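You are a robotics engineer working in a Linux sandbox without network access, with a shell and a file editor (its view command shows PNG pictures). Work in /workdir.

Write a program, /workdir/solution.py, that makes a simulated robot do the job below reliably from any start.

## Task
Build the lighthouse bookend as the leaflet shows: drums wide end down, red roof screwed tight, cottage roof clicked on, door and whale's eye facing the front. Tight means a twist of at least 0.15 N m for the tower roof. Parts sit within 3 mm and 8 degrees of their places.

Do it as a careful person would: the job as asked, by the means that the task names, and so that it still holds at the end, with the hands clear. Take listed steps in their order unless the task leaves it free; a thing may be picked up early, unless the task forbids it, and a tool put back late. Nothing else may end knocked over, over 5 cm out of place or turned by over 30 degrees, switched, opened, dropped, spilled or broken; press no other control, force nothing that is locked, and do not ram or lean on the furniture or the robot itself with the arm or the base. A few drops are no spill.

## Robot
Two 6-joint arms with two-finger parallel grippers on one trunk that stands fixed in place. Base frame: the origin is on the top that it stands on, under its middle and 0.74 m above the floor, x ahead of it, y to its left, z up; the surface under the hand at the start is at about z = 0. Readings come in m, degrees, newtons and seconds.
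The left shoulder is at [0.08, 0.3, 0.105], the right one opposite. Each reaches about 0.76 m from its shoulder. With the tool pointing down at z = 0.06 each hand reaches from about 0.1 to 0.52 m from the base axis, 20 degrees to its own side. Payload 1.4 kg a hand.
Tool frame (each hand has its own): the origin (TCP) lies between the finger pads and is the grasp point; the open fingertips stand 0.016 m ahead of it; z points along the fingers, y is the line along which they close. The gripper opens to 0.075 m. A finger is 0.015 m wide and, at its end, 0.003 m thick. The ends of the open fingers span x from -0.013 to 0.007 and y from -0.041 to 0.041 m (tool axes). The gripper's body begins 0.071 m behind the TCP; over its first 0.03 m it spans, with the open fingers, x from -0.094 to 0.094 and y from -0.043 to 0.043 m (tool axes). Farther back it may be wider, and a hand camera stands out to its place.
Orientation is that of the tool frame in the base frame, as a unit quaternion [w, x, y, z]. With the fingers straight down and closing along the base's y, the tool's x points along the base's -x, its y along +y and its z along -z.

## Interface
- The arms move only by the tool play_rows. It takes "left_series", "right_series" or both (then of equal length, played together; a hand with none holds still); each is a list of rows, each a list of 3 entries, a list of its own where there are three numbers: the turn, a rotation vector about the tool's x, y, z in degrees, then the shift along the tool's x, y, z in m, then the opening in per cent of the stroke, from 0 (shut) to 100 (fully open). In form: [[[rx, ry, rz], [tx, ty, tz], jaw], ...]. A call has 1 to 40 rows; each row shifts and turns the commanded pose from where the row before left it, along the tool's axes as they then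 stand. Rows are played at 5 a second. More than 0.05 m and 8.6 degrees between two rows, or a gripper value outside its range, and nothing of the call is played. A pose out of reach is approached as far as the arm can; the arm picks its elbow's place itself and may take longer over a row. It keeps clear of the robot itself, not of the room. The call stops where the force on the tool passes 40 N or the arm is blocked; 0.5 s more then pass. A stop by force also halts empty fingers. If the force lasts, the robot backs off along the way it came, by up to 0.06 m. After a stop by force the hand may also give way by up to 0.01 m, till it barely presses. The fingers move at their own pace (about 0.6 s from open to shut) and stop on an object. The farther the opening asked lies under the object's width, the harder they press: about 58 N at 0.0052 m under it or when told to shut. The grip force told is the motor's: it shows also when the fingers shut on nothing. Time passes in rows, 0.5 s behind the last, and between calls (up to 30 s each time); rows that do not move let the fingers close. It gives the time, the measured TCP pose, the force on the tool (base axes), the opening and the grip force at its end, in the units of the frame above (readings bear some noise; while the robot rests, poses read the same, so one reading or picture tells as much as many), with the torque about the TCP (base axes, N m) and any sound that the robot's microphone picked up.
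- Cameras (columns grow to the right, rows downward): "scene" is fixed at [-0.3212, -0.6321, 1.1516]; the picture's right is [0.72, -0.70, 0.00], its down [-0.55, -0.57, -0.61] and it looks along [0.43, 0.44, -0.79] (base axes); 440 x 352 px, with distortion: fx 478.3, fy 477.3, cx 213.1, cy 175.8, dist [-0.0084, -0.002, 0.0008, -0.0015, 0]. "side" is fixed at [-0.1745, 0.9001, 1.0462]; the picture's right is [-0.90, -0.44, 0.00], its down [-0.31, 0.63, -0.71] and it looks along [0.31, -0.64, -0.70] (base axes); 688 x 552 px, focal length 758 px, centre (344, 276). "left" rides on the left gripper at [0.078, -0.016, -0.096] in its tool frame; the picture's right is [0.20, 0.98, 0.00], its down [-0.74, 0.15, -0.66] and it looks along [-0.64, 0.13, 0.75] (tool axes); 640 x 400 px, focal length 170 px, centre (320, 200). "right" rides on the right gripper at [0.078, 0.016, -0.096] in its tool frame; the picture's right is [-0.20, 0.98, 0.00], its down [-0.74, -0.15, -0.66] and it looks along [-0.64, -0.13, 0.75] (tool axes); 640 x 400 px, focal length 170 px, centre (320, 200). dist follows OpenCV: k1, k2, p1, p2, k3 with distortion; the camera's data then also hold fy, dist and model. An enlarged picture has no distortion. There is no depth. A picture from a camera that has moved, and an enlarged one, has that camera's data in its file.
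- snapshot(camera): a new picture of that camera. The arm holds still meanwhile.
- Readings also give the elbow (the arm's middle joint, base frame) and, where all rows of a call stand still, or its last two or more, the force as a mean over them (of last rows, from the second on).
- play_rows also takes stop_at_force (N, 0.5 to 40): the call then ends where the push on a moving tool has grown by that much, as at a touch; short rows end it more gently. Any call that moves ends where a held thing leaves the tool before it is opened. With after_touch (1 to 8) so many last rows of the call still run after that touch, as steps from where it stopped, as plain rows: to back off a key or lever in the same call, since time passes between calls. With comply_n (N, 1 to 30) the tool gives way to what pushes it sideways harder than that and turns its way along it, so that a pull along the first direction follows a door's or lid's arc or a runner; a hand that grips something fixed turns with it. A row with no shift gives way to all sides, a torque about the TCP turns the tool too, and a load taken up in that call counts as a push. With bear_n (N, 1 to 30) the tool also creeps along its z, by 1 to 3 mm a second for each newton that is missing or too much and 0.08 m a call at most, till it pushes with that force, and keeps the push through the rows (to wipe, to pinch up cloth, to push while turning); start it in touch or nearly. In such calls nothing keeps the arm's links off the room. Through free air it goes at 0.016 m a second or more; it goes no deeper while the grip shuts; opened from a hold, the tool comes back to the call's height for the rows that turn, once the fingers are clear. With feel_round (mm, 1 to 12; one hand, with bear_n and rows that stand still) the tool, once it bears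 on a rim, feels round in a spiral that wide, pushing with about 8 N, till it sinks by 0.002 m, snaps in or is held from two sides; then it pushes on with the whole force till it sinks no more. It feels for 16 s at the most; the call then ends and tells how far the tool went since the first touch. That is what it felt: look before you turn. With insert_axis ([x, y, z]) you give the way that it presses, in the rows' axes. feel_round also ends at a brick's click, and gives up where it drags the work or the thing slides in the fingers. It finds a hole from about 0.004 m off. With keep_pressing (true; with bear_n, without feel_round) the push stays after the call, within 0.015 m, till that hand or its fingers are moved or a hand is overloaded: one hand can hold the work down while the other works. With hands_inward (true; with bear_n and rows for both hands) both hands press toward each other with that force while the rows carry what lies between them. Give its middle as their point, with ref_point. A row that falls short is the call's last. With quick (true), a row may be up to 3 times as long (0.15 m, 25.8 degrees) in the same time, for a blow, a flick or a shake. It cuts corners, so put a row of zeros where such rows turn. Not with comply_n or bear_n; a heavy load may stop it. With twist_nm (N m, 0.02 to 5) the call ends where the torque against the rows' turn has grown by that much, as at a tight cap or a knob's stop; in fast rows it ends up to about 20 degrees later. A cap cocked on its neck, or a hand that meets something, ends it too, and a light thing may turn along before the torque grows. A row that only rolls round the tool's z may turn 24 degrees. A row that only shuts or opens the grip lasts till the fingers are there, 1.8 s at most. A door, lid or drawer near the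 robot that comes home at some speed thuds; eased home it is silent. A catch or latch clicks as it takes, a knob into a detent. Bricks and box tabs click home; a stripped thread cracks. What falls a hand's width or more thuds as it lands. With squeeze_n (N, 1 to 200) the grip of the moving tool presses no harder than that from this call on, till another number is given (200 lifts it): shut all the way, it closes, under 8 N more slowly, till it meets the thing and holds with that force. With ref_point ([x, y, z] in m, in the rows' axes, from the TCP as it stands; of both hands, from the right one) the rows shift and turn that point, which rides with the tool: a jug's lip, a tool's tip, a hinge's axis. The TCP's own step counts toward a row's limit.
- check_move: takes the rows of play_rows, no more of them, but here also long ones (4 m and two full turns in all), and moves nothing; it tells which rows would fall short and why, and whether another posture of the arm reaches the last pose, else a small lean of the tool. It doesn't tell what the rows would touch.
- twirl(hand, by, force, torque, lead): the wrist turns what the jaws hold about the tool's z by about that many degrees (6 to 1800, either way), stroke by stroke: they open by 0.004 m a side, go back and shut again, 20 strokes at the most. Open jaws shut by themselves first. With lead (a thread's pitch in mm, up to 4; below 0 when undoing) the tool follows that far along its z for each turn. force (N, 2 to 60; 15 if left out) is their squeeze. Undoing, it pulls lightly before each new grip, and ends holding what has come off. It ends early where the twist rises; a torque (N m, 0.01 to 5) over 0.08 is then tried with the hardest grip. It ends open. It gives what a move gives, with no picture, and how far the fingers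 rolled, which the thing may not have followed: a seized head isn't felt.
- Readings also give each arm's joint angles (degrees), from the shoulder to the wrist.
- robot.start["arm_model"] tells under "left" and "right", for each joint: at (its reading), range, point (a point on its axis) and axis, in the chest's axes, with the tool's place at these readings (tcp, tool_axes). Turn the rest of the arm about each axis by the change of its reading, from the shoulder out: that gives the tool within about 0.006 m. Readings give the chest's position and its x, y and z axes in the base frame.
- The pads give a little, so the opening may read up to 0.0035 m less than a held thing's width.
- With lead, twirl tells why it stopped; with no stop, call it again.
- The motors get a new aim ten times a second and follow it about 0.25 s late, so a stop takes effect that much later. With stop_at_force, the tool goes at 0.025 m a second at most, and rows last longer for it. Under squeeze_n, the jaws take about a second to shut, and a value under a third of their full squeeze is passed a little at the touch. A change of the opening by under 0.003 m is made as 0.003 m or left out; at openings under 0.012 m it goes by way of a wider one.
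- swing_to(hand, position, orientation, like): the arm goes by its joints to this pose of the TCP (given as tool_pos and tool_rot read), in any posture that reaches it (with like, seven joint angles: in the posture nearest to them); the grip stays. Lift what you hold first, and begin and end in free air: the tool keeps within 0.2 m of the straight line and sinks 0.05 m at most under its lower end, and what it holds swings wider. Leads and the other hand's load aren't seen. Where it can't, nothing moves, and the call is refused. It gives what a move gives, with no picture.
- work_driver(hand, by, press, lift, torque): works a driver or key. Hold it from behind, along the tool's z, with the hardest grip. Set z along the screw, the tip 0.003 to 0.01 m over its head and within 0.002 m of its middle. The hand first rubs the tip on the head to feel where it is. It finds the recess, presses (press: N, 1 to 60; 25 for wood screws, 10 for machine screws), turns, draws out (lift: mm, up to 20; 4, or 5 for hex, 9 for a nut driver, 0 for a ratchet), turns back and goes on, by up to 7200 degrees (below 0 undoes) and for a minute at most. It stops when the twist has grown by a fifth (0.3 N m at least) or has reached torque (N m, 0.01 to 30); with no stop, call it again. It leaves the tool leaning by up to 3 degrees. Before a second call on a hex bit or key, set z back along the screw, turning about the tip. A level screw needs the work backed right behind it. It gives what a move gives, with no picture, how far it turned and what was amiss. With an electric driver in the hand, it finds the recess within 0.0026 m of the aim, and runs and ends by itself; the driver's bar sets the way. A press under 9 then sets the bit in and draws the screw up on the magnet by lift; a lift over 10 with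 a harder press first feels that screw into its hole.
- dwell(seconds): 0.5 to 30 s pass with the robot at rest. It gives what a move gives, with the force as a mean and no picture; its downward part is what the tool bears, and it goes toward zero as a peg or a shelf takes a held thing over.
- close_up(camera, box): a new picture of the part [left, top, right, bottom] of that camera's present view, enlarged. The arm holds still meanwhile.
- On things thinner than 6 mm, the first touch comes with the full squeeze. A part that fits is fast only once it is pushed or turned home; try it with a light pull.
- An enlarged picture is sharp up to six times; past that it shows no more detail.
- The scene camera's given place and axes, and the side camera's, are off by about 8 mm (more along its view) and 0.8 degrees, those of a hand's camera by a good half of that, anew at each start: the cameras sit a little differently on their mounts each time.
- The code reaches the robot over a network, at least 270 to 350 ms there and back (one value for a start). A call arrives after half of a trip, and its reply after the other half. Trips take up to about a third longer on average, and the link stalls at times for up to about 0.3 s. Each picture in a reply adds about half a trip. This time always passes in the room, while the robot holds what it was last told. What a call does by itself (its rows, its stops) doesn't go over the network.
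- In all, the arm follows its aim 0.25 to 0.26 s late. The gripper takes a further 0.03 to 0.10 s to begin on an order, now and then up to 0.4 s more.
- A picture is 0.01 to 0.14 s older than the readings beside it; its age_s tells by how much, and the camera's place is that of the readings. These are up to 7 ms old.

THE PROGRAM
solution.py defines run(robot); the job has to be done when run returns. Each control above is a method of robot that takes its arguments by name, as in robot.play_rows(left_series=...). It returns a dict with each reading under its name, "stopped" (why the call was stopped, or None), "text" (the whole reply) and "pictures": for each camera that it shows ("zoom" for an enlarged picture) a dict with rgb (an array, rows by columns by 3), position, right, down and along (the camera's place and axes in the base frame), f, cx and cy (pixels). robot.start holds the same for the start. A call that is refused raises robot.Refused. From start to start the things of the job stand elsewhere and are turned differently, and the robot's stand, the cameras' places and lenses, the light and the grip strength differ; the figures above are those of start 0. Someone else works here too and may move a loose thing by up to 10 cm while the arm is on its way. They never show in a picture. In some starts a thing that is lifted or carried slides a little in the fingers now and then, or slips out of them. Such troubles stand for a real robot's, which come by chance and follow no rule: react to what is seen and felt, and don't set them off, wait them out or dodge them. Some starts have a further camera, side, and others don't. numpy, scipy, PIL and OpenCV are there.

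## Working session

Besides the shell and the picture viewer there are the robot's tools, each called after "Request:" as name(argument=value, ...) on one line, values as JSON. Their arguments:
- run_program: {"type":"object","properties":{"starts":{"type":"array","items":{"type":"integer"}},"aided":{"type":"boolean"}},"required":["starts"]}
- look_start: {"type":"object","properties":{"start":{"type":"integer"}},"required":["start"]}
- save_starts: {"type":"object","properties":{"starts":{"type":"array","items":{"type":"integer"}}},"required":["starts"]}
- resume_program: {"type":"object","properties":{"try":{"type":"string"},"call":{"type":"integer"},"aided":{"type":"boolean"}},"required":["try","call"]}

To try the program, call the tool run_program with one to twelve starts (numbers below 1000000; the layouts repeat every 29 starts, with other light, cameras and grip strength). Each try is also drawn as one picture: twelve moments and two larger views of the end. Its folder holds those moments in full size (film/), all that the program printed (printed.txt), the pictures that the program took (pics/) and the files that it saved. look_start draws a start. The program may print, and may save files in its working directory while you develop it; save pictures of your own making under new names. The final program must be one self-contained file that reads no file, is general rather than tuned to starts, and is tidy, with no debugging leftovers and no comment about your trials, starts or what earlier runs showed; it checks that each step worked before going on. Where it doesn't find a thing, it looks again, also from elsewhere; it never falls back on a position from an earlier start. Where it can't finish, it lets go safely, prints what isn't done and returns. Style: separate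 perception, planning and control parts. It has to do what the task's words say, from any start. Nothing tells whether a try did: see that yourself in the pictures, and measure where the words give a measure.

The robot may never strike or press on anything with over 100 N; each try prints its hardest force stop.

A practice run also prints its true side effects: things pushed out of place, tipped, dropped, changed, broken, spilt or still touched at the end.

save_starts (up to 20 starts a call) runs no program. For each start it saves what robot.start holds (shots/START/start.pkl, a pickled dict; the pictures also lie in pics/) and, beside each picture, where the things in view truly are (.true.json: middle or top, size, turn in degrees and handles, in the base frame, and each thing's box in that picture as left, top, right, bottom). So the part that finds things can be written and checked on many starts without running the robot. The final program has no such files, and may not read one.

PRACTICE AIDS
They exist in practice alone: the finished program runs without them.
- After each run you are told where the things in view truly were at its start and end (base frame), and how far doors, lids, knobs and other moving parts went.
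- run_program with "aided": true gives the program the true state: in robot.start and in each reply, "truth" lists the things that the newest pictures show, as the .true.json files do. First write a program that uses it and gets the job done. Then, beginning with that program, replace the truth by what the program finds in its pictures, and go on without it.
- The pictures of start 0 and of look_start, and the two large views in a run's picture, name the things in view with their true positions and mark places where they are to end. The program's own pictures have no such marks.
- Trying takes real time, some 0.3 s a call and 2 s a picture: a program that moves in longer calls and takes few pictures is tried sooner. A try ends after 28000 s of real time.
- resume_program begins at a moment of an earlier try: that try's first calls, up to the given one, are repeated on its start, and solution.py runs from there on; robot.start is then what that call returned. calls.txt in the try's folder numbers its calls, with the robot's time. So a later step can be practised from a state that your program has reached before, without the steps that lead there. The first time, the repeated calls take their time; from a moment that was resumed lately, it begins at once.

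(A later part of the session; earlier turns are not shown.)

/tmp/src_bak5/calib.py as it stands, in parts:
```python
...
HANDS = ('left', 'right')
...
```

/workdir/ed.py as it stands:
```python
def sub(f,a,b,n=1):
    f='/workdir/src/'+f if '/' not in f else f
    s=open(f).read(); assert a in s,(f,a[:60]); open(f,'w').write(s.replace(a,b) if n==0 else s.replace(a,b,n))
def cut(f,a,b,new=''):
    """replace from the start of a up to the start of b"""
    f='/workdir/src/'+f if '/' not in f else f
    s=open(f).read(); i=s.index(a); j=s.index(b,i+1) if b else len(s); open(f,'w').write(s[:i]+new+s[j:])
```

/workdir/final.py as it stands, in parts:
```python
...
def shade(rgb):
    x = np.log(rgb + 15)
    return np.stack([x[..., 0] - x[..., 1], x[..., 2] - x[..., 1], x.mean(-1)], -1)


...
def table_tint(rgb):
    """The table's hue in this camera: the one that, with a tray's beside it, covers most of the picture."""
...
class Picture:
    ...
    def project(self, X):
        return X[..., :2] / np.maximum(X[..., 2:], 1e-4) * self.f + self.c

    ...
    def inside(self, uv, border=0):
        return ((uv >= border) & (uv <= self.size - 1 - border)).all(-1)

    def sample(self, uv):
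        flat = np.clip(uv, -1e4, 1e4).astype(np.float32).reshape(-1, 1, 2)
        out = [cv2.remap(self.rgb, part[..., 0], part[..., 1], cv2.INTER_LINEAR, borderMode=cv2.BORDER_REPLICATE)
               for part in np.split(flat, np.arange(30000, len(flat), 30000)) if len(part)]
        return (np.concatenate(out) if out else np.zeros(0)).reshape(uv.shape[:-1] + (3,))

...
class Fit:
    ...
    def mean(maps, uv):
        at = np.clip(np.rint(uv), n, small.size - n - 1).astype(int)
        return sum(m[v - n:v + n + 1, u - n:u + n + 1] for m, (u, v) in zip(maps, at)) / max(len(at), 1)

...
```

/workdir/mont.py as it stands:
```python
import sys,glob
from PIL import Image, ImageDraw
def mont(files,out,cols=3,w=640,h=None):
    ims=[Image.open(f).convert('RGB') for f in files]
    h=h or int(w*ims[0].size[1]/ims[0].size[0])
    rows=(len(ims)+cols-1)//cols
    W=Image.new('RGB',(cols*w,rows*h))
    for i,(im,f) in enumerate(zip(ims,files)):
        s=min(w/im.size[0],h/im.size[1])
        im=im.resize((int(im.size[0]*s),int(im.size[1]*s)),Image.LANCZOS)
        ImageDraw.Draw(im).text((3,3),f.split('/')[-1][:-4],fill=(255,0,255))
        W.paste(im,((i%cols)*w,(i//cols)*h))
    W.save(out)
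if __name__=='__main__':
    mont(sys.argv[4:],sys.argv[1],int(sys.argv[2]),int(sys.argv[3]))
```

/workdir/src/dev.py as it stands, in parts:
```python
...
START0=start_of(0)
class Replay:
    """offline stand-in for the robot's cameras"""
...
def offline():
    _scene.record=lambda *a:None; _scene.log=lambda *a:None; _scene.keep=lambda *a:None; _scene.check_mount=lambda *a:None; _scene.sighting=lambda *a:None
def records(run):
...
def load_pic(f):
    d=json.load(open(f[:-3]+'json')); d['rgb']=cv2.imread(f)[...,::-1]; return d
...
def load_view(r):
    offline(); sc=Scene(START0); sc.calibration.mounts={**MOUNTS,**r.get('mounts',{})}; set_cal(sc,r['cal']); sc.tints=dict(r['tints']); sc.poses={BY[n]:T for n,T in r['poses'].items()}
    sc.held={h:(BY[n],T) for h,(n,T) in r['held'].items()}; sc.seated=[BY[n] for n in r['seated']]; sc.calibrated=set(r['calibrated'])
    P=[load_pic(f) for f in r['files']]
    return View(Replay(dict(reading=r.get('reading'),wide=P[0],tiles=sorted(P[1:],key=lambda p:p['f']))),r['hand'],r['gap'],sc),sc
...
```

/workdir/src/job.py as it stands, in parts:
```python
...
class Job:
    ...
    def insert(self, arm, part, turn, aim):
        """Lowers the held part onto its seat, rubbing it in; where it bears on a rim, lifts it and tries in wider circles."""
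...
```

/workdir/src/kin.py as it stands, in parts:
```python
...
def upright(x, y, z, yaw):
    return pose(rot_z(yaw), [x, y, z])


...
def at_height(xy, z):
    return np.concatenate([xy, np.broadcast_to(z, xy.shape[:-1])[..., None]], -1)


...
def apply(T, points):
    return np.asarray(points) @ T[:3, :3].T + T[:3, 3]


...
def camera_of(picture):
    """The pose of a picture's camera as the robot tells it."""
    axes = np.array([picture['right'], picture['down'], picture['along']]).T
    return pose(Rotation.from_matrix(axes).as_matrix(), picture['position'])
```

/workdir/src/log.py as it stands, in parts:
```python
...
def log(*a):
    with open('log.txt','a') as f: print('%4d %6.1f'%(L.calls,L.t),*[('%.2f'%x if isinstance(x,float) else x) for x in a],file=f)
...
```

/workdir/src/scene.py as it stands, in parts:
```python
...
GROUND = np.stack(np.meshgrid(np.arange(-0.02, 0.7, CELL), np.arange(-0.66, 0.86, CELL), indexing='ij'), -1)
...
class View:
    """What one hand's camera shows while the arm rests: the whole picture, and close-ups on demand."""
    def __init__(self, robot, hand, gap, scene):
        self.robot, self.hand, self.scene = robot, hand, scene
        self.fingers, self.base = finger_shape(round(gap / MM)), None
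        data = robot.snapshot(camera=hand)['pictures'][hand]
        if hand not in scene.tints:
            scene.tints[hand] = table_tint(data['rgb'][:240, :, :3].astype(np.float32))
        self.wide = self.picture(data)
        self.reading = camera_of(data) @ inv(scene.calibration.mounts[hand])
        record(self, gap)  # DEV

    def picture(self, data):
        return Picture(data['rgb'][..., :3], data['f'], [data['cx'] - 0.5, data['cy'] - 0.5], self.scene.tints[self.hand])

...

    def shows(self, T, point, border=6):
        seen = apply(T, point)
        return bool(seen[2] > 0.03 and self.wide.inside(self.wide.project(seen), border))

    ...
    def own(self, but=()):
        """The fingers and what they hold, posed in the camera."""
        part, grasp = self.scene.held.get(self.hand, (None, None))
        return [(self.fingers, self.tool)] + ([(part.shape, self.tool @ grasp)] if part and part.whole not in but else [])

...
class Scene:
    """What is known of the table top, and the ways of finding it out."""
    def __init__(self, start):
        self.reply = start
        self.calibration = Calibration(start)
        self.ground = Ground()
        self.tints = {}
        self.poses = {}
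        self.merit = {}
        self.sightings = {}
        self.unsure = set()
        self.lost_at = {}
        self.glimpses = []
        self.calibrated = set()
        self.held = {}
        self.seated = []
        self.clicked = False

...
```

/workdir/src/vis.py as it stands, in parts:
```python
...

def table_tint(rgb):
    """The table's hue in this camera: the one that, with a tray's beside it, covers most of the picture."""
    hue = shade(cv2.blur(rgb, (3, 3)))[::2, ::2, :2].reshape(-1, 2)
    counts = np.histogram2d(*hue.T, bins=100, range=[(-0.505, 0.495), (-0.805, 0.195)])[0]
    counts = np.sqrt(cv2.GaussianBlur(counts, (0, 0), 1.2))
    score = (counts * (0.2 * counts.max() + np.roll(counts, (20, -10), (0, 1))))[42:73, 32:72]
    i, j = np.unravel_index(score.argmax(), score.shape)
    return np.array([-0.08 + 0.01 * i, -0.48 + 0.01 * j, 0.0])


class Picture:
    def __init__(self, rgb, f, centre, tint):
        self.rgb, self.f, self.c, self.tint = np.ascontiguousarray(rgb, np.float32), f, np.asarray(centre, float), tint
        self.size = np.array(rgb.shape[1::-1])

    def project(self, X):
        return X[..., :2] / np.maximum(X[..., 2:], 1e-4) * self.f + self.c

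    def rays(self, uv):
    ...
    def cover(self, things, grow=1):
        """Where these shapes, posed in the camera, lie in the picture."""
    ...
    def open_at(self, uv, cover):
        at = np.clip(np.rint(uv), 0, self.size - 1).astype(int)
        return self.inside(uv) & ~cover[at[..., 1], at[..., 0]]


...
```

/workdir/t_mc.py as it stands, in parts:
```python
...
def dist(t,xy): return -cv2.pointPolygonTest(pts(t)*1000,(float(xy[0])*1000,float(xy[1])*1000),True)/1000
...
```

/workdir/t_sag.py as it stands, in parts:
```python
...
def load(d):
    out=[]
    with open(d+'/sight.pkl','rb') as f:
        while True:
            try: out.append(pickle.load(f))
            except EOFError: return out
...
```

View /tmp/m.png

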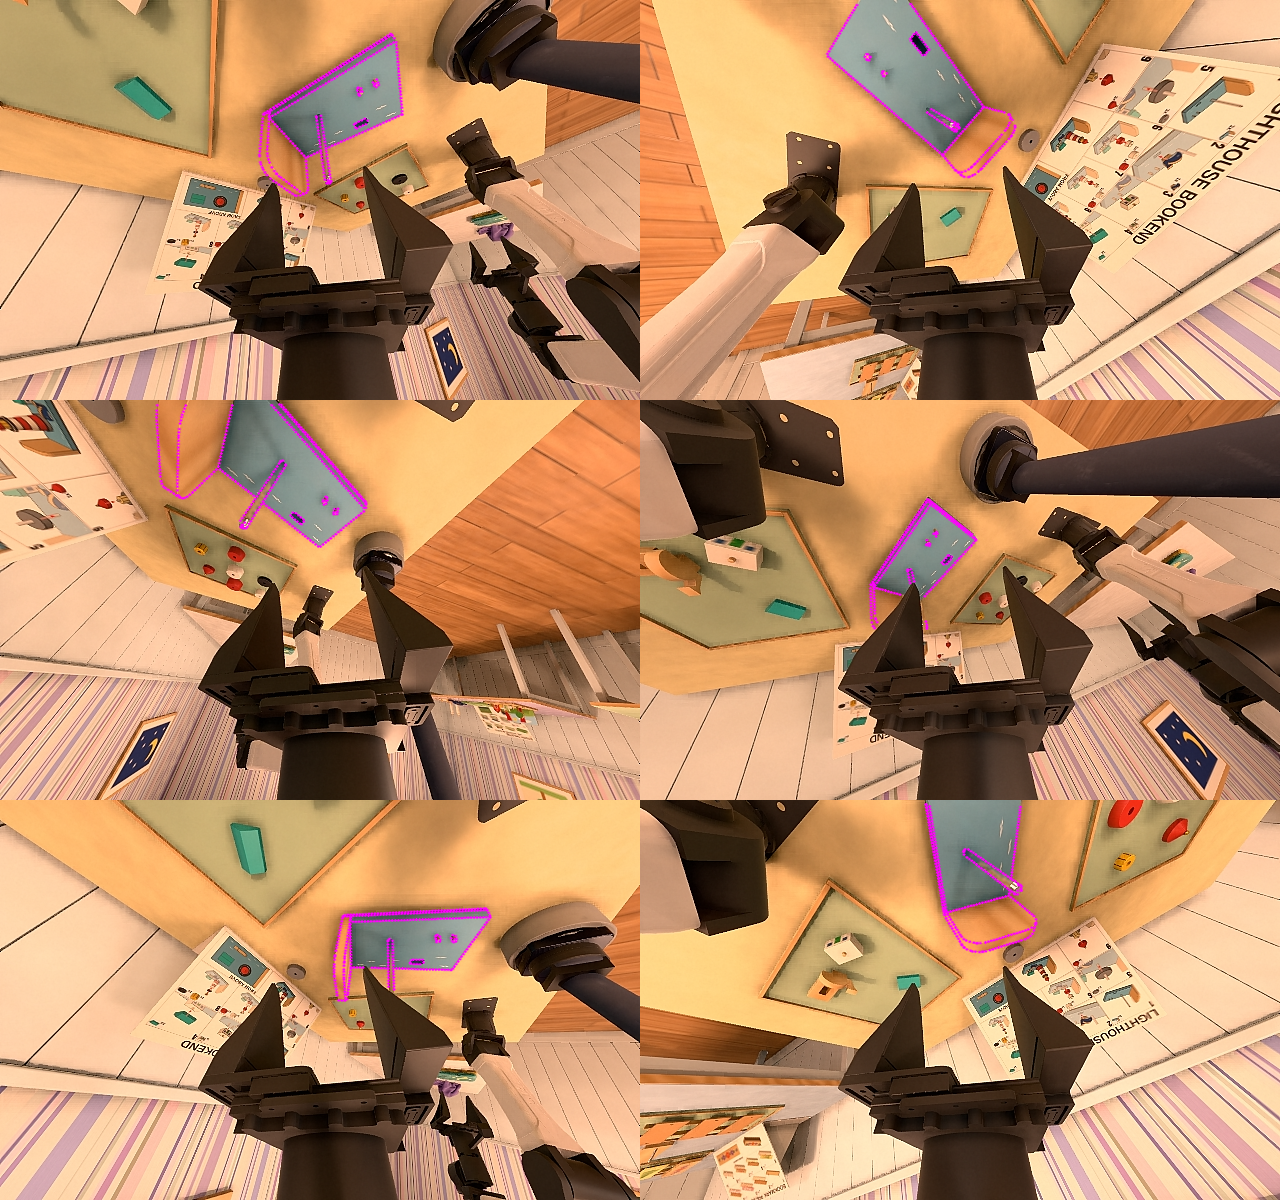

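```bash
cd /workdir && cat > /tmp/a.py <<'EOF'
import sys; sys.path.insert(0,'src')
from dev import *
r=records('058_start1161')[5]
v,sc=load_view(r); im=v.wide.rgb
for n,(x,y) in dict(table=(280,40),table2=(420,150),tray=(80,40),sea=(345,105),wall=(60,250)).items(): print(n,im[y-3:y+3,x-3:x+3].mean((0,1)),shade(im[y-3:y+3,x-3:x+3].mean((0,1))))
EOF
python /tmp/a.py; du -sh shots shots/0; df -h . | tail -1
```

```text
table [199.53 140.92  83.11] [ 0.32 -0.46  5.  ]
table2 [216.06 150.11  86.56] [ 0.34 -0.49  5.06]
tray [184.92 159.81 105.31] [ 0.13 -0.37  5.08]
sea [132.44 148.58 141.97] [-0.1  -0.04  5.05]
wall [254.67 206.61 164.64] [ 0.2  -0.21  5.4 ]
133M	shots
/dev/vda        252G   11G   71G  14% /
```

Request:
save_starts(starts=[1161,2001,2002,2003,2004,2005,2006,2007,2008,2009,2010,2011,2012,2013,2014,2015,2016,2017,2018,2019])

```text
shots/1161: start.pkl, pics/000_scene.true.json, pics/000_right.true.json, pics/000_left.true.json, pics/000_side.true.json
shots/2001: start.pkl, pics/000_scene.true.json, pics/000_right.true.json, pics/000_left.true.json, pics/000_side.true.json
shots/2002: start.pkl, pics/000_scene.true.json, pics/000_right.true.json, pics/000_left.true.json, pics/000_side.true.json
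shots/2003: start.pkl, pics/000_scene.true.json, pics/000_right.true.json, pics/000_left.true.json, pics/000_side.true.json
shots/2004: start.pkl, pics/000_scene.true.json, pics/000_right.true.json, pics/000_left.true.json, pics/000_side.true.json
shots/2005: start.pkl, pics/000_scene.true.json, pics/000_right.true.json, pics/000_left.true.json, pics/000_side.true.json
shots/2006: start.pkl, pics/000_scene.true.json, pics/000_right.true.json, pics/000_left.true.json, pics/000_side.true.json
shots/2007: start.pkl, pics/000_scene.true.json, pics/000_right.true.json, pics/000_left.true.json, pics/000_side.true.json
shots/2008: start.pkl, pics/000_scene.true.json, pics/000_right.true.json, pics/000_left.true.json, pics/000_side.true.json
shots/2009: start.pkl, pics/000_scene.true.json, pics/000_right.true.json, pics/000_left.true.json, pics/000_side.true.json
shots/2010: start.pkl, pics/000_scene.true.json, pics/000_right.true.json, pics/000_left.true.json, pics/000_side.true.json
shots/2011: start.pkl, pics/000_scene.true.json, pics/000_right.true.json, pics/000_left.true.json, pics/000_side.true.json
shots/2012: start.pkl, pics/000_scene.true.json, pics/000_right.true.json, pics/000_left.true.json, pics/000_side.true.json
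shots/2013: start.pkl, pics/000_scene.true.json, pics/000_right.true.json, pics/000_left.true.json, pics/000_side.true.json
shots/2014: start.pkl, pics/000_scene.true.json, pics/000_right.true.json, pics/000_left.true.json, pics/000_side.true.json
shots/2015: start.pkl, pics/000_scene.true.json, pics/000_right.true.json, pics/000_left.true.json, pics/000_side.true.json
shots/2016: start.pkl, pics/000_scene.true.json, pics/000_right.true.json, pics/000_left.true.json, pics/000_side.true.json
shots/2017: start.pkl, pics/000_scene.true.json, pics/000_right.true.json, pics/000_left.true.json, pics/000_side.true.json
shots/2018: start.pkl, pics/000_scene.true.json, pics/000_right.true.json, pics/000_left.true.json, pics/000_side.true.json
shots/2019: start.pkl, pics/000_scene.true.json, pics/000_right.true.json, pics/000_left.true.json, pics/000_side.true.json
```

Request:
save_starts(starts=[2020,2021,2022,2023,2024,2025,2026,2027,2028,2029,2030,2031,2032,2033,2034,2035,2036,2037,2038,2039])

```text
shots/2020: start.pkl, pics/000_scene.true.json, pics/000_right.true.json, pics/000_left.true.json, pics/000_side.true.json
shots/2021: start.pkl, pics/000_scene.true.json, pics/000_right.true.json, pics/000_left.true.json, pics/000_side.true.json
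shots/2022: start.pkl, pics/000_scene.true.json, pics/000_right.true.json, pics/000_left.true.json, pics/000_side.true.json
shots/2023: start.pkl, pics/000_scene.true.json, pics/000_right.true.json, pics/000_left.true.json, pics/000_side.true.json
shots/2024: start.pkl, pics/000_scene.true.json, pics/000_right.true.json, pics/000_left.true.json, pics/000_side.true.json
shots/2025: start.pkl, pics/000_scene.true.json, pics/000_right.true.json, pics/000_left.true.json, pics/000_side.true.json
shots/2026: start.pkl, pics/000_scene.true.json, pics/000_right.true.json, pics/000_left.true.json, pics/000_side.true.json
shots/2027: start.pkl, pics/000_scene.true.json, pics/000_right.true.json, pics/000_left.true.json, pics/000_side.true.json
shots/2028: start.pkl, pics/000_scene.true.json, pics/000_right.true.json, pics/000_left.true.json, pics/000_side.true.json
shots/2029: start.pkl, pics/000_scene.true.json, pics/000_right.true.json, pics/000_left.true.json, pics/000_side.true.json
shots/2030: start.pkl, pics/000_scene.true.json, pics/000_right.true.json, pics/000_left.true.json, pics/000_side.true.json
shots/2031: start.pkl, pics/000_scene.true.json, pics/000_right.true.json, pics/000_left.true.json, pics/000_side.true.json
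shots/2032: start.pkl, pics/000_scene.true.json, pics/000_right.true.json, pics/000_left.true.json, pics/000_side.true.json
shots/2033: start.pkl, pics/000_scene.true.json, pics/000_right.true.json, pics/000_left.true.json, pics/000_side.true.json
shots/2034: start.pkl, pics/000_scene.true.json, pics/000_right.true.json, pics/000_left.true.json, pics/000_side.true.json
shots/2035: start.pkl, pics/000_scene.true.json, pics/000_right.true.json, pics/000_left.true.json, pics/000_side.true.json
shots/2036: start.pkl, pics/000_scene.true.json, pics/000_right.true.json, pics/000_left.true.json, pics/000_side.true.json
shots/2037: start.pkl, pics/000_scene.true.json, pics/000_right.true.json, pics/000_left.true.json, pics/000_side.true.json
shots/2038: start.pkl, pics/000_scene.true.json, pics/000_right.true.json, pics/000_left.true.json, pics/000_side.true.json
shots/2039: start.pkl, pics/000_scene.true.json, pics/000_right.true.json, pics/000_left.true.json, pics/000_side.true.json
```

Request:
save_starts(starts=[2040,2041,2042,2043,2044,2045,2046,2047,2048,2049,2050,2051,2052,2053,2054,2055,2056,2057,2058,2059])

```text
shots/2040: start.pkl, pics/000_scene.true.json, pics/000_right.true.json, pics/000_left.true.json, pics/000_side.true.json
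shots/2041: start.pkl, pics/000_scene.true.json, pics/000_right.true.json, pics/000_left.true.json, pics/000_side.true.json
shots/2042: start.pkl, pics/000_scene.true.json, pics/000_right.true.json, pics/000_left.true.json, pics/000_side.true.json
shots/2043: start.pkl, pics/000_scene.true.json, pics/000_right.true.json, pics/000_left.true.json, pics/000_side.true.json
shots/2044: start.pkl, pics/000_scene.true.json, pics/000_right.true.json, pics/000_left.true.json, pics/000_side.true.json
shots/2045: start.pkl, pics/000_scene.true.json, pics/000_right.true.json, pics/000_left.true.json, pics/000_side.true.json
shots/2046: start.pkl, pics/000_scene.true.json, pics/000_right.true.json, pics/000_left.true.json, pics/000_side.true.json
shots/2047: start.pkl, pics/000_scene.true.json, pics/000_right.true.json, pics/000_left.true.json, pics/000_side.true.json
shots/2048: start.pkl, pics/000_scene.true.json, pics/000_right.true.json, pics/000_left.true.json, pics/000_side.true.json
shots/2049: start.pkl, pics/000_scene.true.json, pics/000_right.true.json, pics/000_left.true.json, pics/000_side.true.json
shots/2050: start.pkl, pics/000_scene.true.json, pics/000_right.true.json, pics/000_left.true.json, pics/000_side.true.json
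shots/2051: start.pkl, pics/000_scene.true.json, pics/000_right.true.json, pics/000_left.true.json, pics/000_side.true.json
shots/2052: start.pkl, pics/000_scene.true.json, pics/000_right.true.json, pics/000_left.true.json, pics/000_side.true.json
shots/2053: start.pkl, pics/000_scene.true.json, pics/000_right.true.json, pics/000_left.true.json, pics/000_side.true.json
shots/2054: start.pkl, pics/000_scene.true.json, pics/000_right.true.json, pics/000_left.true.json, pics/000_side.true.json
shots/2055: start.pkl, pics/000_scene.true.json, pics/000_right.true.json, pics/000_left.true.json, pics/000_side.true.json
shots/2056: start.pkl, pics/000_scene.true.json, pics/000_right.true.json, pics/000_left.true.json, pics/000_side.true.json
shots/2057: start.pkl, pics/000_scene.true.json, pics/000_right.true.json, pics/000_left.true.json, pics/000_side.true.json
shots/2058: start.pkl, pics/000_scene.true.json, pics/000_right.true.json, pics/000_left.true.json, pics/000_side.true.json
shots/2059: start.pkl, pics/000_scene.true.json, pics/000_right.true.json, pics/000_left.true.json, pics/000_side.true.json
```

Request:
save_starts(starts=[2060,2061,2062,2063,2064,2065,2066,2067,2068,2069,2070,2071,2072,2073,2074,2075,2076,2077,2078,2079])

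```text
shots/2060: start.pkl, pics/000_scene.true.json, pics/000_right.true.json, pics/000_left.true.json, pics/000_side.true.json
shots/2061: start.pkl, pics/000_scene.true.json, pics/000_right.true.json, pics/000_left.true.json, pics/000_side.true.json
shots/2062: start.pkl, pics/000_scene.true.json, pics/000_right.true.json, pics/000_left.true.json, pics/000_side.true.json
shots/2063: start.pkl, pics/000_scene.true.json, pics/000_right.true.json, pics/000_left.true.json, pics/000_side.true.json
shots/2064: start.pkl, pics/000_scene.true.json, pics/000_right.true.json, pics/000_left.true.json, pics/000_side.true.json
shots/2065: start.pkl, pics/000_scene.true.json, pics/000_right.true.json, pics/000_left.true.json, pics/000_side.true.json
shots/2066: start.pkl, pics/000_scene.true.json, pics/000_right.true.json, pics/000_left.true.json, pics/000_side.true.json
shots/2067: start.pkl, pics/000_scene.true.json, pics/000_right.true.json, pics/000_left.true.json, pics/000_side.true.json
shots/2068: start.pkl, pics/000_scene.true.json, pics/000_right.true.json, pics/000_left.true.json, pics/000_side.true.json
shots/2069: start.pkl, pics/000_scene.true.json, pics/000_right.true.json, pics/000_left.true.json, pics/000_side.true.json
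shots/2070: start.pkl, pics/000_scene.true.json, pics/000_right.true.json, pics/000_left.true.json, pics/000_side.true.json
shots/2071: start.pkl, pics/000_scene.true.json, pics/000_right.true.json, pics/000_left.true.json, pics/000_side.true.json
shots/2072: start.pkl, pics/000_scene.true.json, pics/000_right.true.json, pics/000_left.true.json, pics/000_side.true.json
shots/2073: start.pkl, pics/000_scene.true.json, pics/000_right.true.json, pics/000_left.true.json, pics/000_side.true.json
shots/2074: start.pkl, pics/000_scene.true.json, pics/000_right.true.json, pics/000_left.true.json, pics/000_side.true.json
shots/2075: start.pkl, pics/000_scene.true.json, pics/000_right.true.json, pics/000_left.true.json, pics/000_side.true.json
shots/2076: start.pkl, pics/000_scene.true.json, pics/000_right.true.json, pics/000_left.true.json, pics/000_side.true.json
shots/2077: start.pkl, pics/000_scene.true.json, pics/000_right.true.json, pics/000_left.true.json, pics/000_side.true.json
shots/2078: start.pkl, pics/000_scene.true.json, pics/000_right.true.json, pics/000_left.true.json, pics/000_side.true.json
shots/2079: start.pkl, pics/000_scene.true.json, pics/000_right.true.json, pics/000_left.true.json, pics/000_side.true.json
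```

Request:
save_starts(starts=[2080,2081,2082,2083,2084,2085,2086,2087,2088,2089,2090,2091,2092,2093,2094,2095,2096,2097,2098,2099])

```text
shots/2080: start.pkl, pics/000_scene.true.json, pics/000_right.true.json, pics/000_left.true.json, pics/000_side.true.json
shots/2081: start.pkl, pics/000_scene.true.json, pics/000_right.true.json, pics/000_left.true.json, pics/000_side.true.json
shots/2082: start.pkl, pics/000_scene.true.json, pics/000_right.true.json, pics/000_left.true.json, pics/000_side.true.json
shots/2083: start.pkl, pics/000_scene.true.json, pics/000_right.true.json, pics/000_left.true.json, pics/000_side.true.json
shots/2084: start.pkl, pics/000_scene.true.json, pics/000_right.true.json, pics/000_left.true.json, pics/000_side.true.json
shots/2085: start.pkl, pics/000_scene.true.json, pics/000_right.true.json, pics/000_left.true.json, pics/000_side.true.json
shots/2086: start.pkl, pics/000_scene.true.json, pics/000_right.true.json, pics/000_left.true.json, pics/000_side.true.json
shots/2087: start.pkl, pics/000_scene.true.json, pics/000_right.true.json, pics/000_left.true.json, pics/000_side.true.json
shots/2088: start.pkl, pics/000_scene.true.json, pics/000_right.true.json, pics/000_left.true.json, pics/000_side.true.json
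shots/2089: start.pkl, pics/000_scene.true.json, pics/000_right.true.json, pics/000_left.true.json, pics/000_side.true.json
shots/2090: start.pkl, pics/000_scene.true.json, pics/000_right.true.json, pics/000_left.true.json, pics/000_side.true.json
shots/2091: start.pkl, pics/000_scene.true.json, pics/000_right.true.json, pics/000_left.true.json, pics/000_side.true.json
shots/2092: start.pkl, pics/000_scene.true.json, pics/000_right.true.json, pics/000_left.true.json, pics/000_side.true.json
shots/2093: start.pkl, pics/000_scene.true.json, pics/000_right.true.json, pics/000_left.true.json, pics/000_side.true.json
shots/2094: start.pkl, pics/000_scene.true.json, pics/000_right.true.json, pics/000_left.true.json, pics/000_side.true.json
shots/2095: start.pkl, pics/000_scene.true.json, pics/000_right.true.json, pics/000_left.true.json, pics/000_side.true.json
shots/2096: start.pkl, pics/000_scene.true.json, pics/000_right.true.json, pics/000_left.true.json, pics/000_side.true.json
shots/2097: start.pkl, pics/000_scene.true.json, pics/000_right.true.json, pics/000_left.true.json, pics/000_side.true.json
shots/2098: start.pkl, pics/000_scene.true.json, pics/000_right.true.json, pics/000_left.true.json, pics/000_side.true.json
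shots/2099: start.pkl, pics/000_scene.true.json, pics/000_right.true.json, pics/000_left.true.json, pics/000_side.true.json
```

```bash
cd /workdir && cat > t_tint.py <<'EOF'
"""true table / tray / sea shades in the start pictures of the hand cameras"""
import sys; sys.path.insert(0,'src')
from dev import *
rows=[]
for d in sorted(glob.glob('shots/*'),key=lambda d:int(d.split('/')[1])):
    s=int(d.split('/')[1]); st=pickle.load(open(d+'/start.pkl','rb'))
    TR={x['name']:x for x in json.load(open(d+'/pics/000_scene.true.json'))['things']}
    for h in HANDS:
        P=st['pictures'][h]; pic=Picture(P['rgb'][...,:3],P['f'],[P['cx']-.5,P['cy']-.5],0); cam=camera_of(P)
        G=at_height(GROUND,0.004).reshape(-1,3); dist={}
        for n,t in TR.items():
            T=upright(*t['centre'][:2],0,np.radians(t.get('yaw',0))); L=apply(inv(T),G); dist[n]=np.maximum(np.abs(L[:,0])-t['size'][0]/2,np.abs(L[:,1])-t['size'][1]/2)
        tray=np.min([v for n,v in dist.items() if 'tray' in n],0)<-0.02; table=(np.min(list(dist.values()),0)>0.02)&(G[:,0]>0.12)&(G[:,0]<0.6)&(np.abs(G[:,1])<0.55)
        seen=apply(inv(cam),G); uv=pic.project(seen); ok=(seen[:,2]>0.03)&pic.inside(uv,2)&((uv[:,1]<160)|(np.abs(uv[:,0]-320)>130))
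        o=[]
        for m in (table,tray):
            o.append(np.median(shade(pic.sample(uv[ok&m])),0) if (ok&m).sum()>100 else np.full(3,np.nan))
        rows.append((s,h=='right',*o[0],*o[1],*table_tint(pic.rgb[:240])[:2]))
A=np.array(rows); np.save('/tmp/tints.npy',A); print(len(A))
q=[0,1,5,25,50,75,95,99,100]
for n,c in (('table rg',A[:,2]),('table bg',A[:,3]),('table lum',A[:,4]),('tray-table rg',A[:,5]-A[:,2]),('tray-table bg',A[:,6]-A[:,3]),('est-true rg',A[:,8]-A[:,2]),('est-true bg',A[:,9]-A[:,3])): print(n,np.nanpercentile(c,q),np.nanstd(c).round(3))
for k in (2,3,4):
    o=np.argsort(np.nan_to_num(A[:,k],nan=np.nanmedian(A[:,k]))); print(A[np.r_[o[:3],o[-3:]]])
EOF
python t_tint.py
```

```text
258
table rg [-0.03  0.01  0.02  0.05  0.08  0.1   0.13  0.16  0.33] 0.037
table bg [-0.49 -0.4  -0.36 -0.32 -0.3  -0.27 -0.22 -0.17 -0.16] 0.044
table lum [4.7  4.75 4.84 5.01 5.09 5.2  5.34 5.42 5.48] 0.148
tray-table rg [-0.23 -0.22 -0.21 -0.2  -0.2  -0.19 -0.18  0.05  0.11] 0.044
tray-table bg [-0.08 -0.04  0.07  0.09  0.11  0.11  0.13  0.14  0.19] 0.03
est-true rg [-0.19 -0.03 -0.01 -0.   -0.    0.    0.01  0.02  0.08] 0.015
est-true bg [-0.12 -0.05 -0.01  0.    0.01  0.01  0.03  0.05  0.12] 0.019
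[[2007.      1.     -0.03   -0.16    5.42   -0.23   -0.06    5.37   -0.03   -0.16]
 [2050.      1.     -0.02   -0.24    4.94   -0.23   -0.13    5.04   -0.03   -0.22]
 [  20.      1.      0.     -0.29    5.     -0.2    -0.16    5.14    0.     -0.26]
 [2073.      1.      0.16   -0.36    4.97   -0.04   -0.25    5.      0.16   -0.35]
 [2003.      1.      0.16   -0.35    5.14   -0.04   -0.23    5.14    0.16   -0.34]
 [1161.      1.      0.33   -0.49    5.09    0.14   -0.37    5.2     0.14   -0.37]]
[[1161.      1.      0.33   -0.49    5.09    0.14   -0.37    5.2     0.14   -0.37]
 [2079.      0.      0.1    -0.4     4.73   -0.08   -0.27    4.8     0.11   -0.36]
 [2057.      0.      0.1    -0.4     4.81   -0.13   -0.22    4.82    0.06   -0.3 ]
 [2013.      0.      0.05   -0.17    5.08   -0.12   -0.2     5.11    0.07   -0.29]
 [2007.      0.      0.01   -0.16    5.32   -0.18   -0.07    5.04    0.01   -0.17]
 [2007.      1.     -0.03   -0.16    5.42   -0.23   -0.06    5.37   -0.03   -0.16]]
[[2087.      0.      0.08   -0.3     4.7    -0.1    -0.19    4.74    0.09   -0.29]
 [2079.      0.      0.1    -0.4     4.73   -0.08   -0.27    4.8     0.11   -0.36]
 [  18.      0.      0.06   -0.29    4.75   -0.14   -0.18    4.97    0.06   -0.27]
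 [2022.      0.      0.06   -0.29    5.42   -0.13   -0.2     5.15    0.06   -0.29]
 [2072.      0.      0.03   -0.24    5.47   -0.15   -0.14    5.32    0.04   -0.24]
 [2092.      0.      0.02   -0.32    5.48   -0.09   -0.24    5.23    0.1    -0.34]]
```

```bash
cd /workdir && cat > /tmp/b.py <<'EOF'
import sys; sys.path.insert(0,'src')
from dev import *
rows=[]
for d in sorted(glob.glob('shots/*'),key=lambda d:int(d.split('/')[1])):
    s=int(d.split('/')[1]); st=pickle.load(open(d+'/start.pkl','rb'))
    for k,h in enumerate(('left','right','scene','side')):
        if h not in st['pictures']: continue
        P=st['pictures'][h]; im=P['rgb'][...,:3].astype('f4'); g=im.mean(2)
        lap=cv2.Laplacian(g,cv2.CV_32F); noise=np.median(np.abs(lap))
        gr=np.hypot(cv2.Sobel(g,cv2.CV_32F,1,0),cv2.Sobel(g,cv2.CV_32F,0,1)); b=cv2.GaussianBlur(g,(0,0),2); gb=np.hypot(cv2.Sobel(b,cv2.CV_32F,1,0),cv2.Sobel(b,cv2.CV_32F,0,1))
        rows.append((s,k,*shade(im.mean((0,1))),noise,np.percentile(gr,99.5)/np.percentile(gb,99.5),(im.max(2)>=254).mean(),P['f']))
A=np.array(rows); q=[0,1,5,25,50,75,95,99,100]
for ks in ((0,1),(2,),(3,)):
    B=A[np.isin(A[:,1],ks)]; print(ks,len(B))
    for j,n in enumerate(('rg','bg','lum','noise','sharp','clip','f')):
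        c=B[:,2+j]; o=np.argsort(c); print('  ',n,np.percentile(c,q),'lo',B[o[:2],0].astype(int),'hi',B[o[-2:],0].astype(int))
EOF
python /tmp/b.py; python mont.py /tmp/m.png 4 400 shots/1161/pics/000_{left,right,scene,side}.png shots/2007/pics/000_{left,right}.png shots/2092/pics/000_left.png shots/2087/pics/000_left.png
```

```text
(0, 1) 258
   rg [-0.12 -0.08 -0.06 -0.01  0.01  0.04  0.08  0.11  0.23] lo [2007 2050] hi [2052 1161]
   bg [-0.34 -0.26 -0.22 -0.18 -0.15 -0.12 -0.08 -0.04 -0.02] lo [1161 2033] hi [  14 2007]
   lum [4.74 4.81 4.89 4.97 5.04 5.1  5.17 5.23 5.26] lo [2087 2046] hi [2064 2088]
   noise [1.67 1.67 2.   2.33 3.33 4.67 5.67 6.14 6.33] lo [   3 2013] hi [2044   23]
   sharp [1.69 1.78 1.89 2.11 2.36 2.59 2.93 3.02 3.14] lo [2021 2099] hi [2086 1161]
   clip [0.   0.   0.   0.   0.   0.   0.1  0.21 0.3 ] lo [2099   16] hi [2018 1161]
   f [169.5 169.5 169.5 169.5 169.5 169.5 169.5 169.5 169.5] lo [0 0] hi [2099 2099]
(2,) 129
   rg [-0.05 -0.03 -0.    0.02  0.06  0.08  0.12  0.13  0.13] lo [2068   24] hi [2022 2056]
   bg [-0.28 -0.25 -0.23 -0.19 -0.16 -0.14 -0.09 -0.07 -0.06] lo [2079 2066] hi [  24 2074]
   lum [4.5  4.8  4.91 5.01 5.07 5.12 5.17 5.18 5.24] lo [  22 2045] hi [2088   26]
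   noise [2.33 2.67 3.   3.67 4.67 5.67 7.   7.67 8.33] lo [  22 2084] hi [2031 2056]
   sharp [2.2  2.28 2.3  2.4  2.58 2.78 2.91 2.99 3.06] lo [2010   22] hi [ 4 25]
   clip [0.   0.   0.   0.   0.   0.01 0.05 0.12 0.17] lo [3 5] hi [2088   26]
   f [317.9 341.5 357.9 419.9 478.3 478.3 478.3 478.3 478.3] lo [21 20] hi [2098 2099]
(3,) 129
   rg [-0.07 -0.01  0.01  0.04  0.07  0.1   0.16  0.16  0.19] lo [2021 2013] hi [2027   19]
   bg [-0.32 -0.3  -0.27 -0.22 -0.18 -0.14 -0.08 -0.06 -0.01] lo [2027 2063] hi [2007    7]
   lum [4.85 4.87 4.91 5.02 5.07 5.12 5.19 5.23 5.26] lo [2082 2061] hi [2052 2038]
   noise [2.33 2.43 3.   3.67 4.67 5.67 6.87 7.67 8.33] lo [2022 2045] hi [   2 2090]
   sharp [2.37 2.4  2.45 2.6  2.88 3.18 3.48 3.62 3.69] lo [2044 2065] hi [2053 2071]
   clip [0.   0.   0.   0.   0.   0.02 0.08 0.13 0.23] lo [2022 2033] hi [2052 2055]
   f [479.4  492.78 534.54 609.6  758.3  758.3  758.3  758.3  758.3 ] lo [  16 2067] hi [2097 2099]
```

View /tmp/m.png

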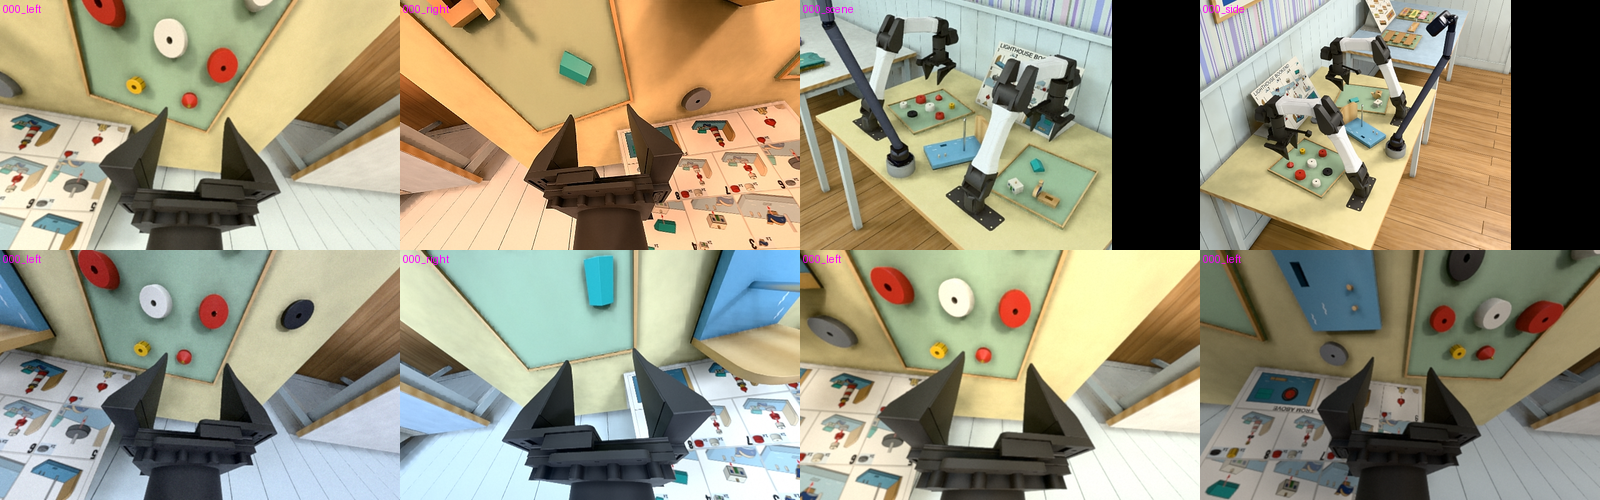

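```bash
cd /workdir && python - <<'EOF'
from ed import *
cut('vis.py','def table_tint(rgb):','class Picture:','''def table_tint(colours):
    """The table's hue in a camera: the one that, with a tray's beside it, is commonest among these colours from its top."""
    counts, reds, blues = np.histogram2d(*shade(colours)[:, :2].T, bins=160, range=[(-0.8, 0.8), (-1.1, 0.5)])
    counts = np.sqrt(cv2.GaussianBlur(counts, (0, 0), 1.2))
    score = counts * (0.2 * counts.max() + np.roll(counts, (20, -10), (0, 1)))
    i, j = np.unravel_index(score.argmax(), score.shape)
    return np.array([reds[i:i + 2].mean(), blues[j:j + 2].mean(), 0.0])


''')
sub('scene.py','''        if hand not in scene.tints:
            scene.tints[hand] = table_tint(data['rgb'][:240, :, :3].astype(np.float32))
        self.wide = self.picture(data)
        self.reading = camera_of(data) @ inv(scene.calibration.mounts[hand])
''','''        self.wide = self.picture(data)
        self.reading = camera_of(data) @ inv(scene.calibration.mounts[hand])
        if hand not in scene.calibrated:
            self.wide.tint = scene.tints[hand] = table_tint(self.ground_colours())
''')
sub('scene.py','''    def shows(self, T, point, border=6):''','''    def ground_colours(self):
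        """The picture's colours all over the table top in front of the robot."""
        ahead = (np.abs(GROUND - [0.3, 0.0]) < [0.25, 0.33]).all(2)
        seen = apply(inv(self.camera), at_height(GROUND[ahead], 0.0))
        uv = self.wide.project(seen[seen[:, 2] > 0.03])
        uv = uv[self.wide.open_at(uv, self.wide.cover(self.own(), grow=3))]
        return (self.wide.sample(uv - 0.5) + self.wide.sample(uv + 0.5)) / 2

    def shows(self, T, point, border=6):''')
sub('scene.py','''        self.tints = {}
''','''        self.tints = {hand: np.zeros(3) for hand in HANDS}
''')
EOF
grep -n "class Picture" -B12 src/vis.py | head -20; cat > /tmp/c.py <<'EOF'
import sys; sys.path.insert(0,'src')
from dev import *
offline()
out=[]
for d in sorted(glob.glob('runs/0[45]*')):
    run=os.path.basename(d)
    if run[:3]<'048' or not os.path.exists(d+'/views.pkl') or not os.path.exists(d+'/log.txt'): continue
    e=[int(l.split()[0]) for l in open(d+'/log.txt') if ' found ' in l]
    if not e: continue
    n={'left':0,'right':0}
    for r in records(run):
        if r['call']>e[0]: break
        sc=Scene(START0); sc.calibration.mounts.update(r['mounts']); h=r['hand']
        v=View(Replay(dict(wide=load_pic(r['files'][0]),tiles=[])),h,.075,sc)
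        out.append((int(run.split('start')[1]),h=='right',n[h],len(v.ground_colours()),*(sc.tints[h]-r['tints'][h])[:2])); n[h]+=1
A=np.array(out)
for k in range(5):
    B=A[A[:,2]==k]; print(k,len(B),B[:,3].min(),np.percentile(B[:,4],[0,5,50,95,100]),np.percentile(B[:,5],[0,5,50,95,100]))
print(A[(np.abs(A[:,4:]).max(1)>0.04)&(A[:,2]<3)])
EOF
python /tmp/c.py
```

```text
37-    return (255 * np.exp(-np.maximum(distance - nearest, 0) / 6)).astype(np.uint8)
38-
39-
40-def table_tint(colours):
41-    """The table's hue in a camera: the one that, with a tray's beside it, is commonest among these colours from its top."""
42-    counts, reds, blues = np.histogram2d(*shade(colours)[:, :2].T, bins=160, range=[(-0.8, 0.8), (-1.1, 0.5)])
43-    counts = np.sqrt(cv2.GaussianBlur(counts, (0, 0), 1.2))
44-    score = counts * (0.2 * counts.max() + np.roll(counts, (20, -10), (0, 1)))
45-    i, j = np.unravel_index(score.argmax(), score.shape)
46-    return np.array([reds[i:i + 2].mean(), blues[j:j + 2].mean(), 0.0])
47-
48-
49:class Picture:
0 62 11232.0 [-0.01 -0.01 -0.    0.    0.2 ] [-0.11 -0.01 -0.01  0.    0.  ]
1 62 7248.0 [-0.02 -0.01 -0.01  0.    0.2 ] [-0.12 -0.02 -0.01  0.    0.  ]
2 62 6726.0 [-0.02 -0.02 -0.01  0.    0.2 ] [-0.12 -0.02 -0.01  0.    0.  ]
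3 62 6879.0 [-0.02 -0.01  0.    0.01  0.2 ] [-0.11 -0.01 -0.01  0.    0.  ]
4 62 170.0 [-0.47 -0.2  -0.01  0.    0.2 ] [-0.17 -0.05 -0.02  0.2   0.44]
[[ 1161.       1.       0.   11257.       0.2     -0.11]
 [ 1161.       1.       1.    7610.       0.2     -0.12]
 [ 1161.       1.       2.    8991.       0.2     -0.12]]
```

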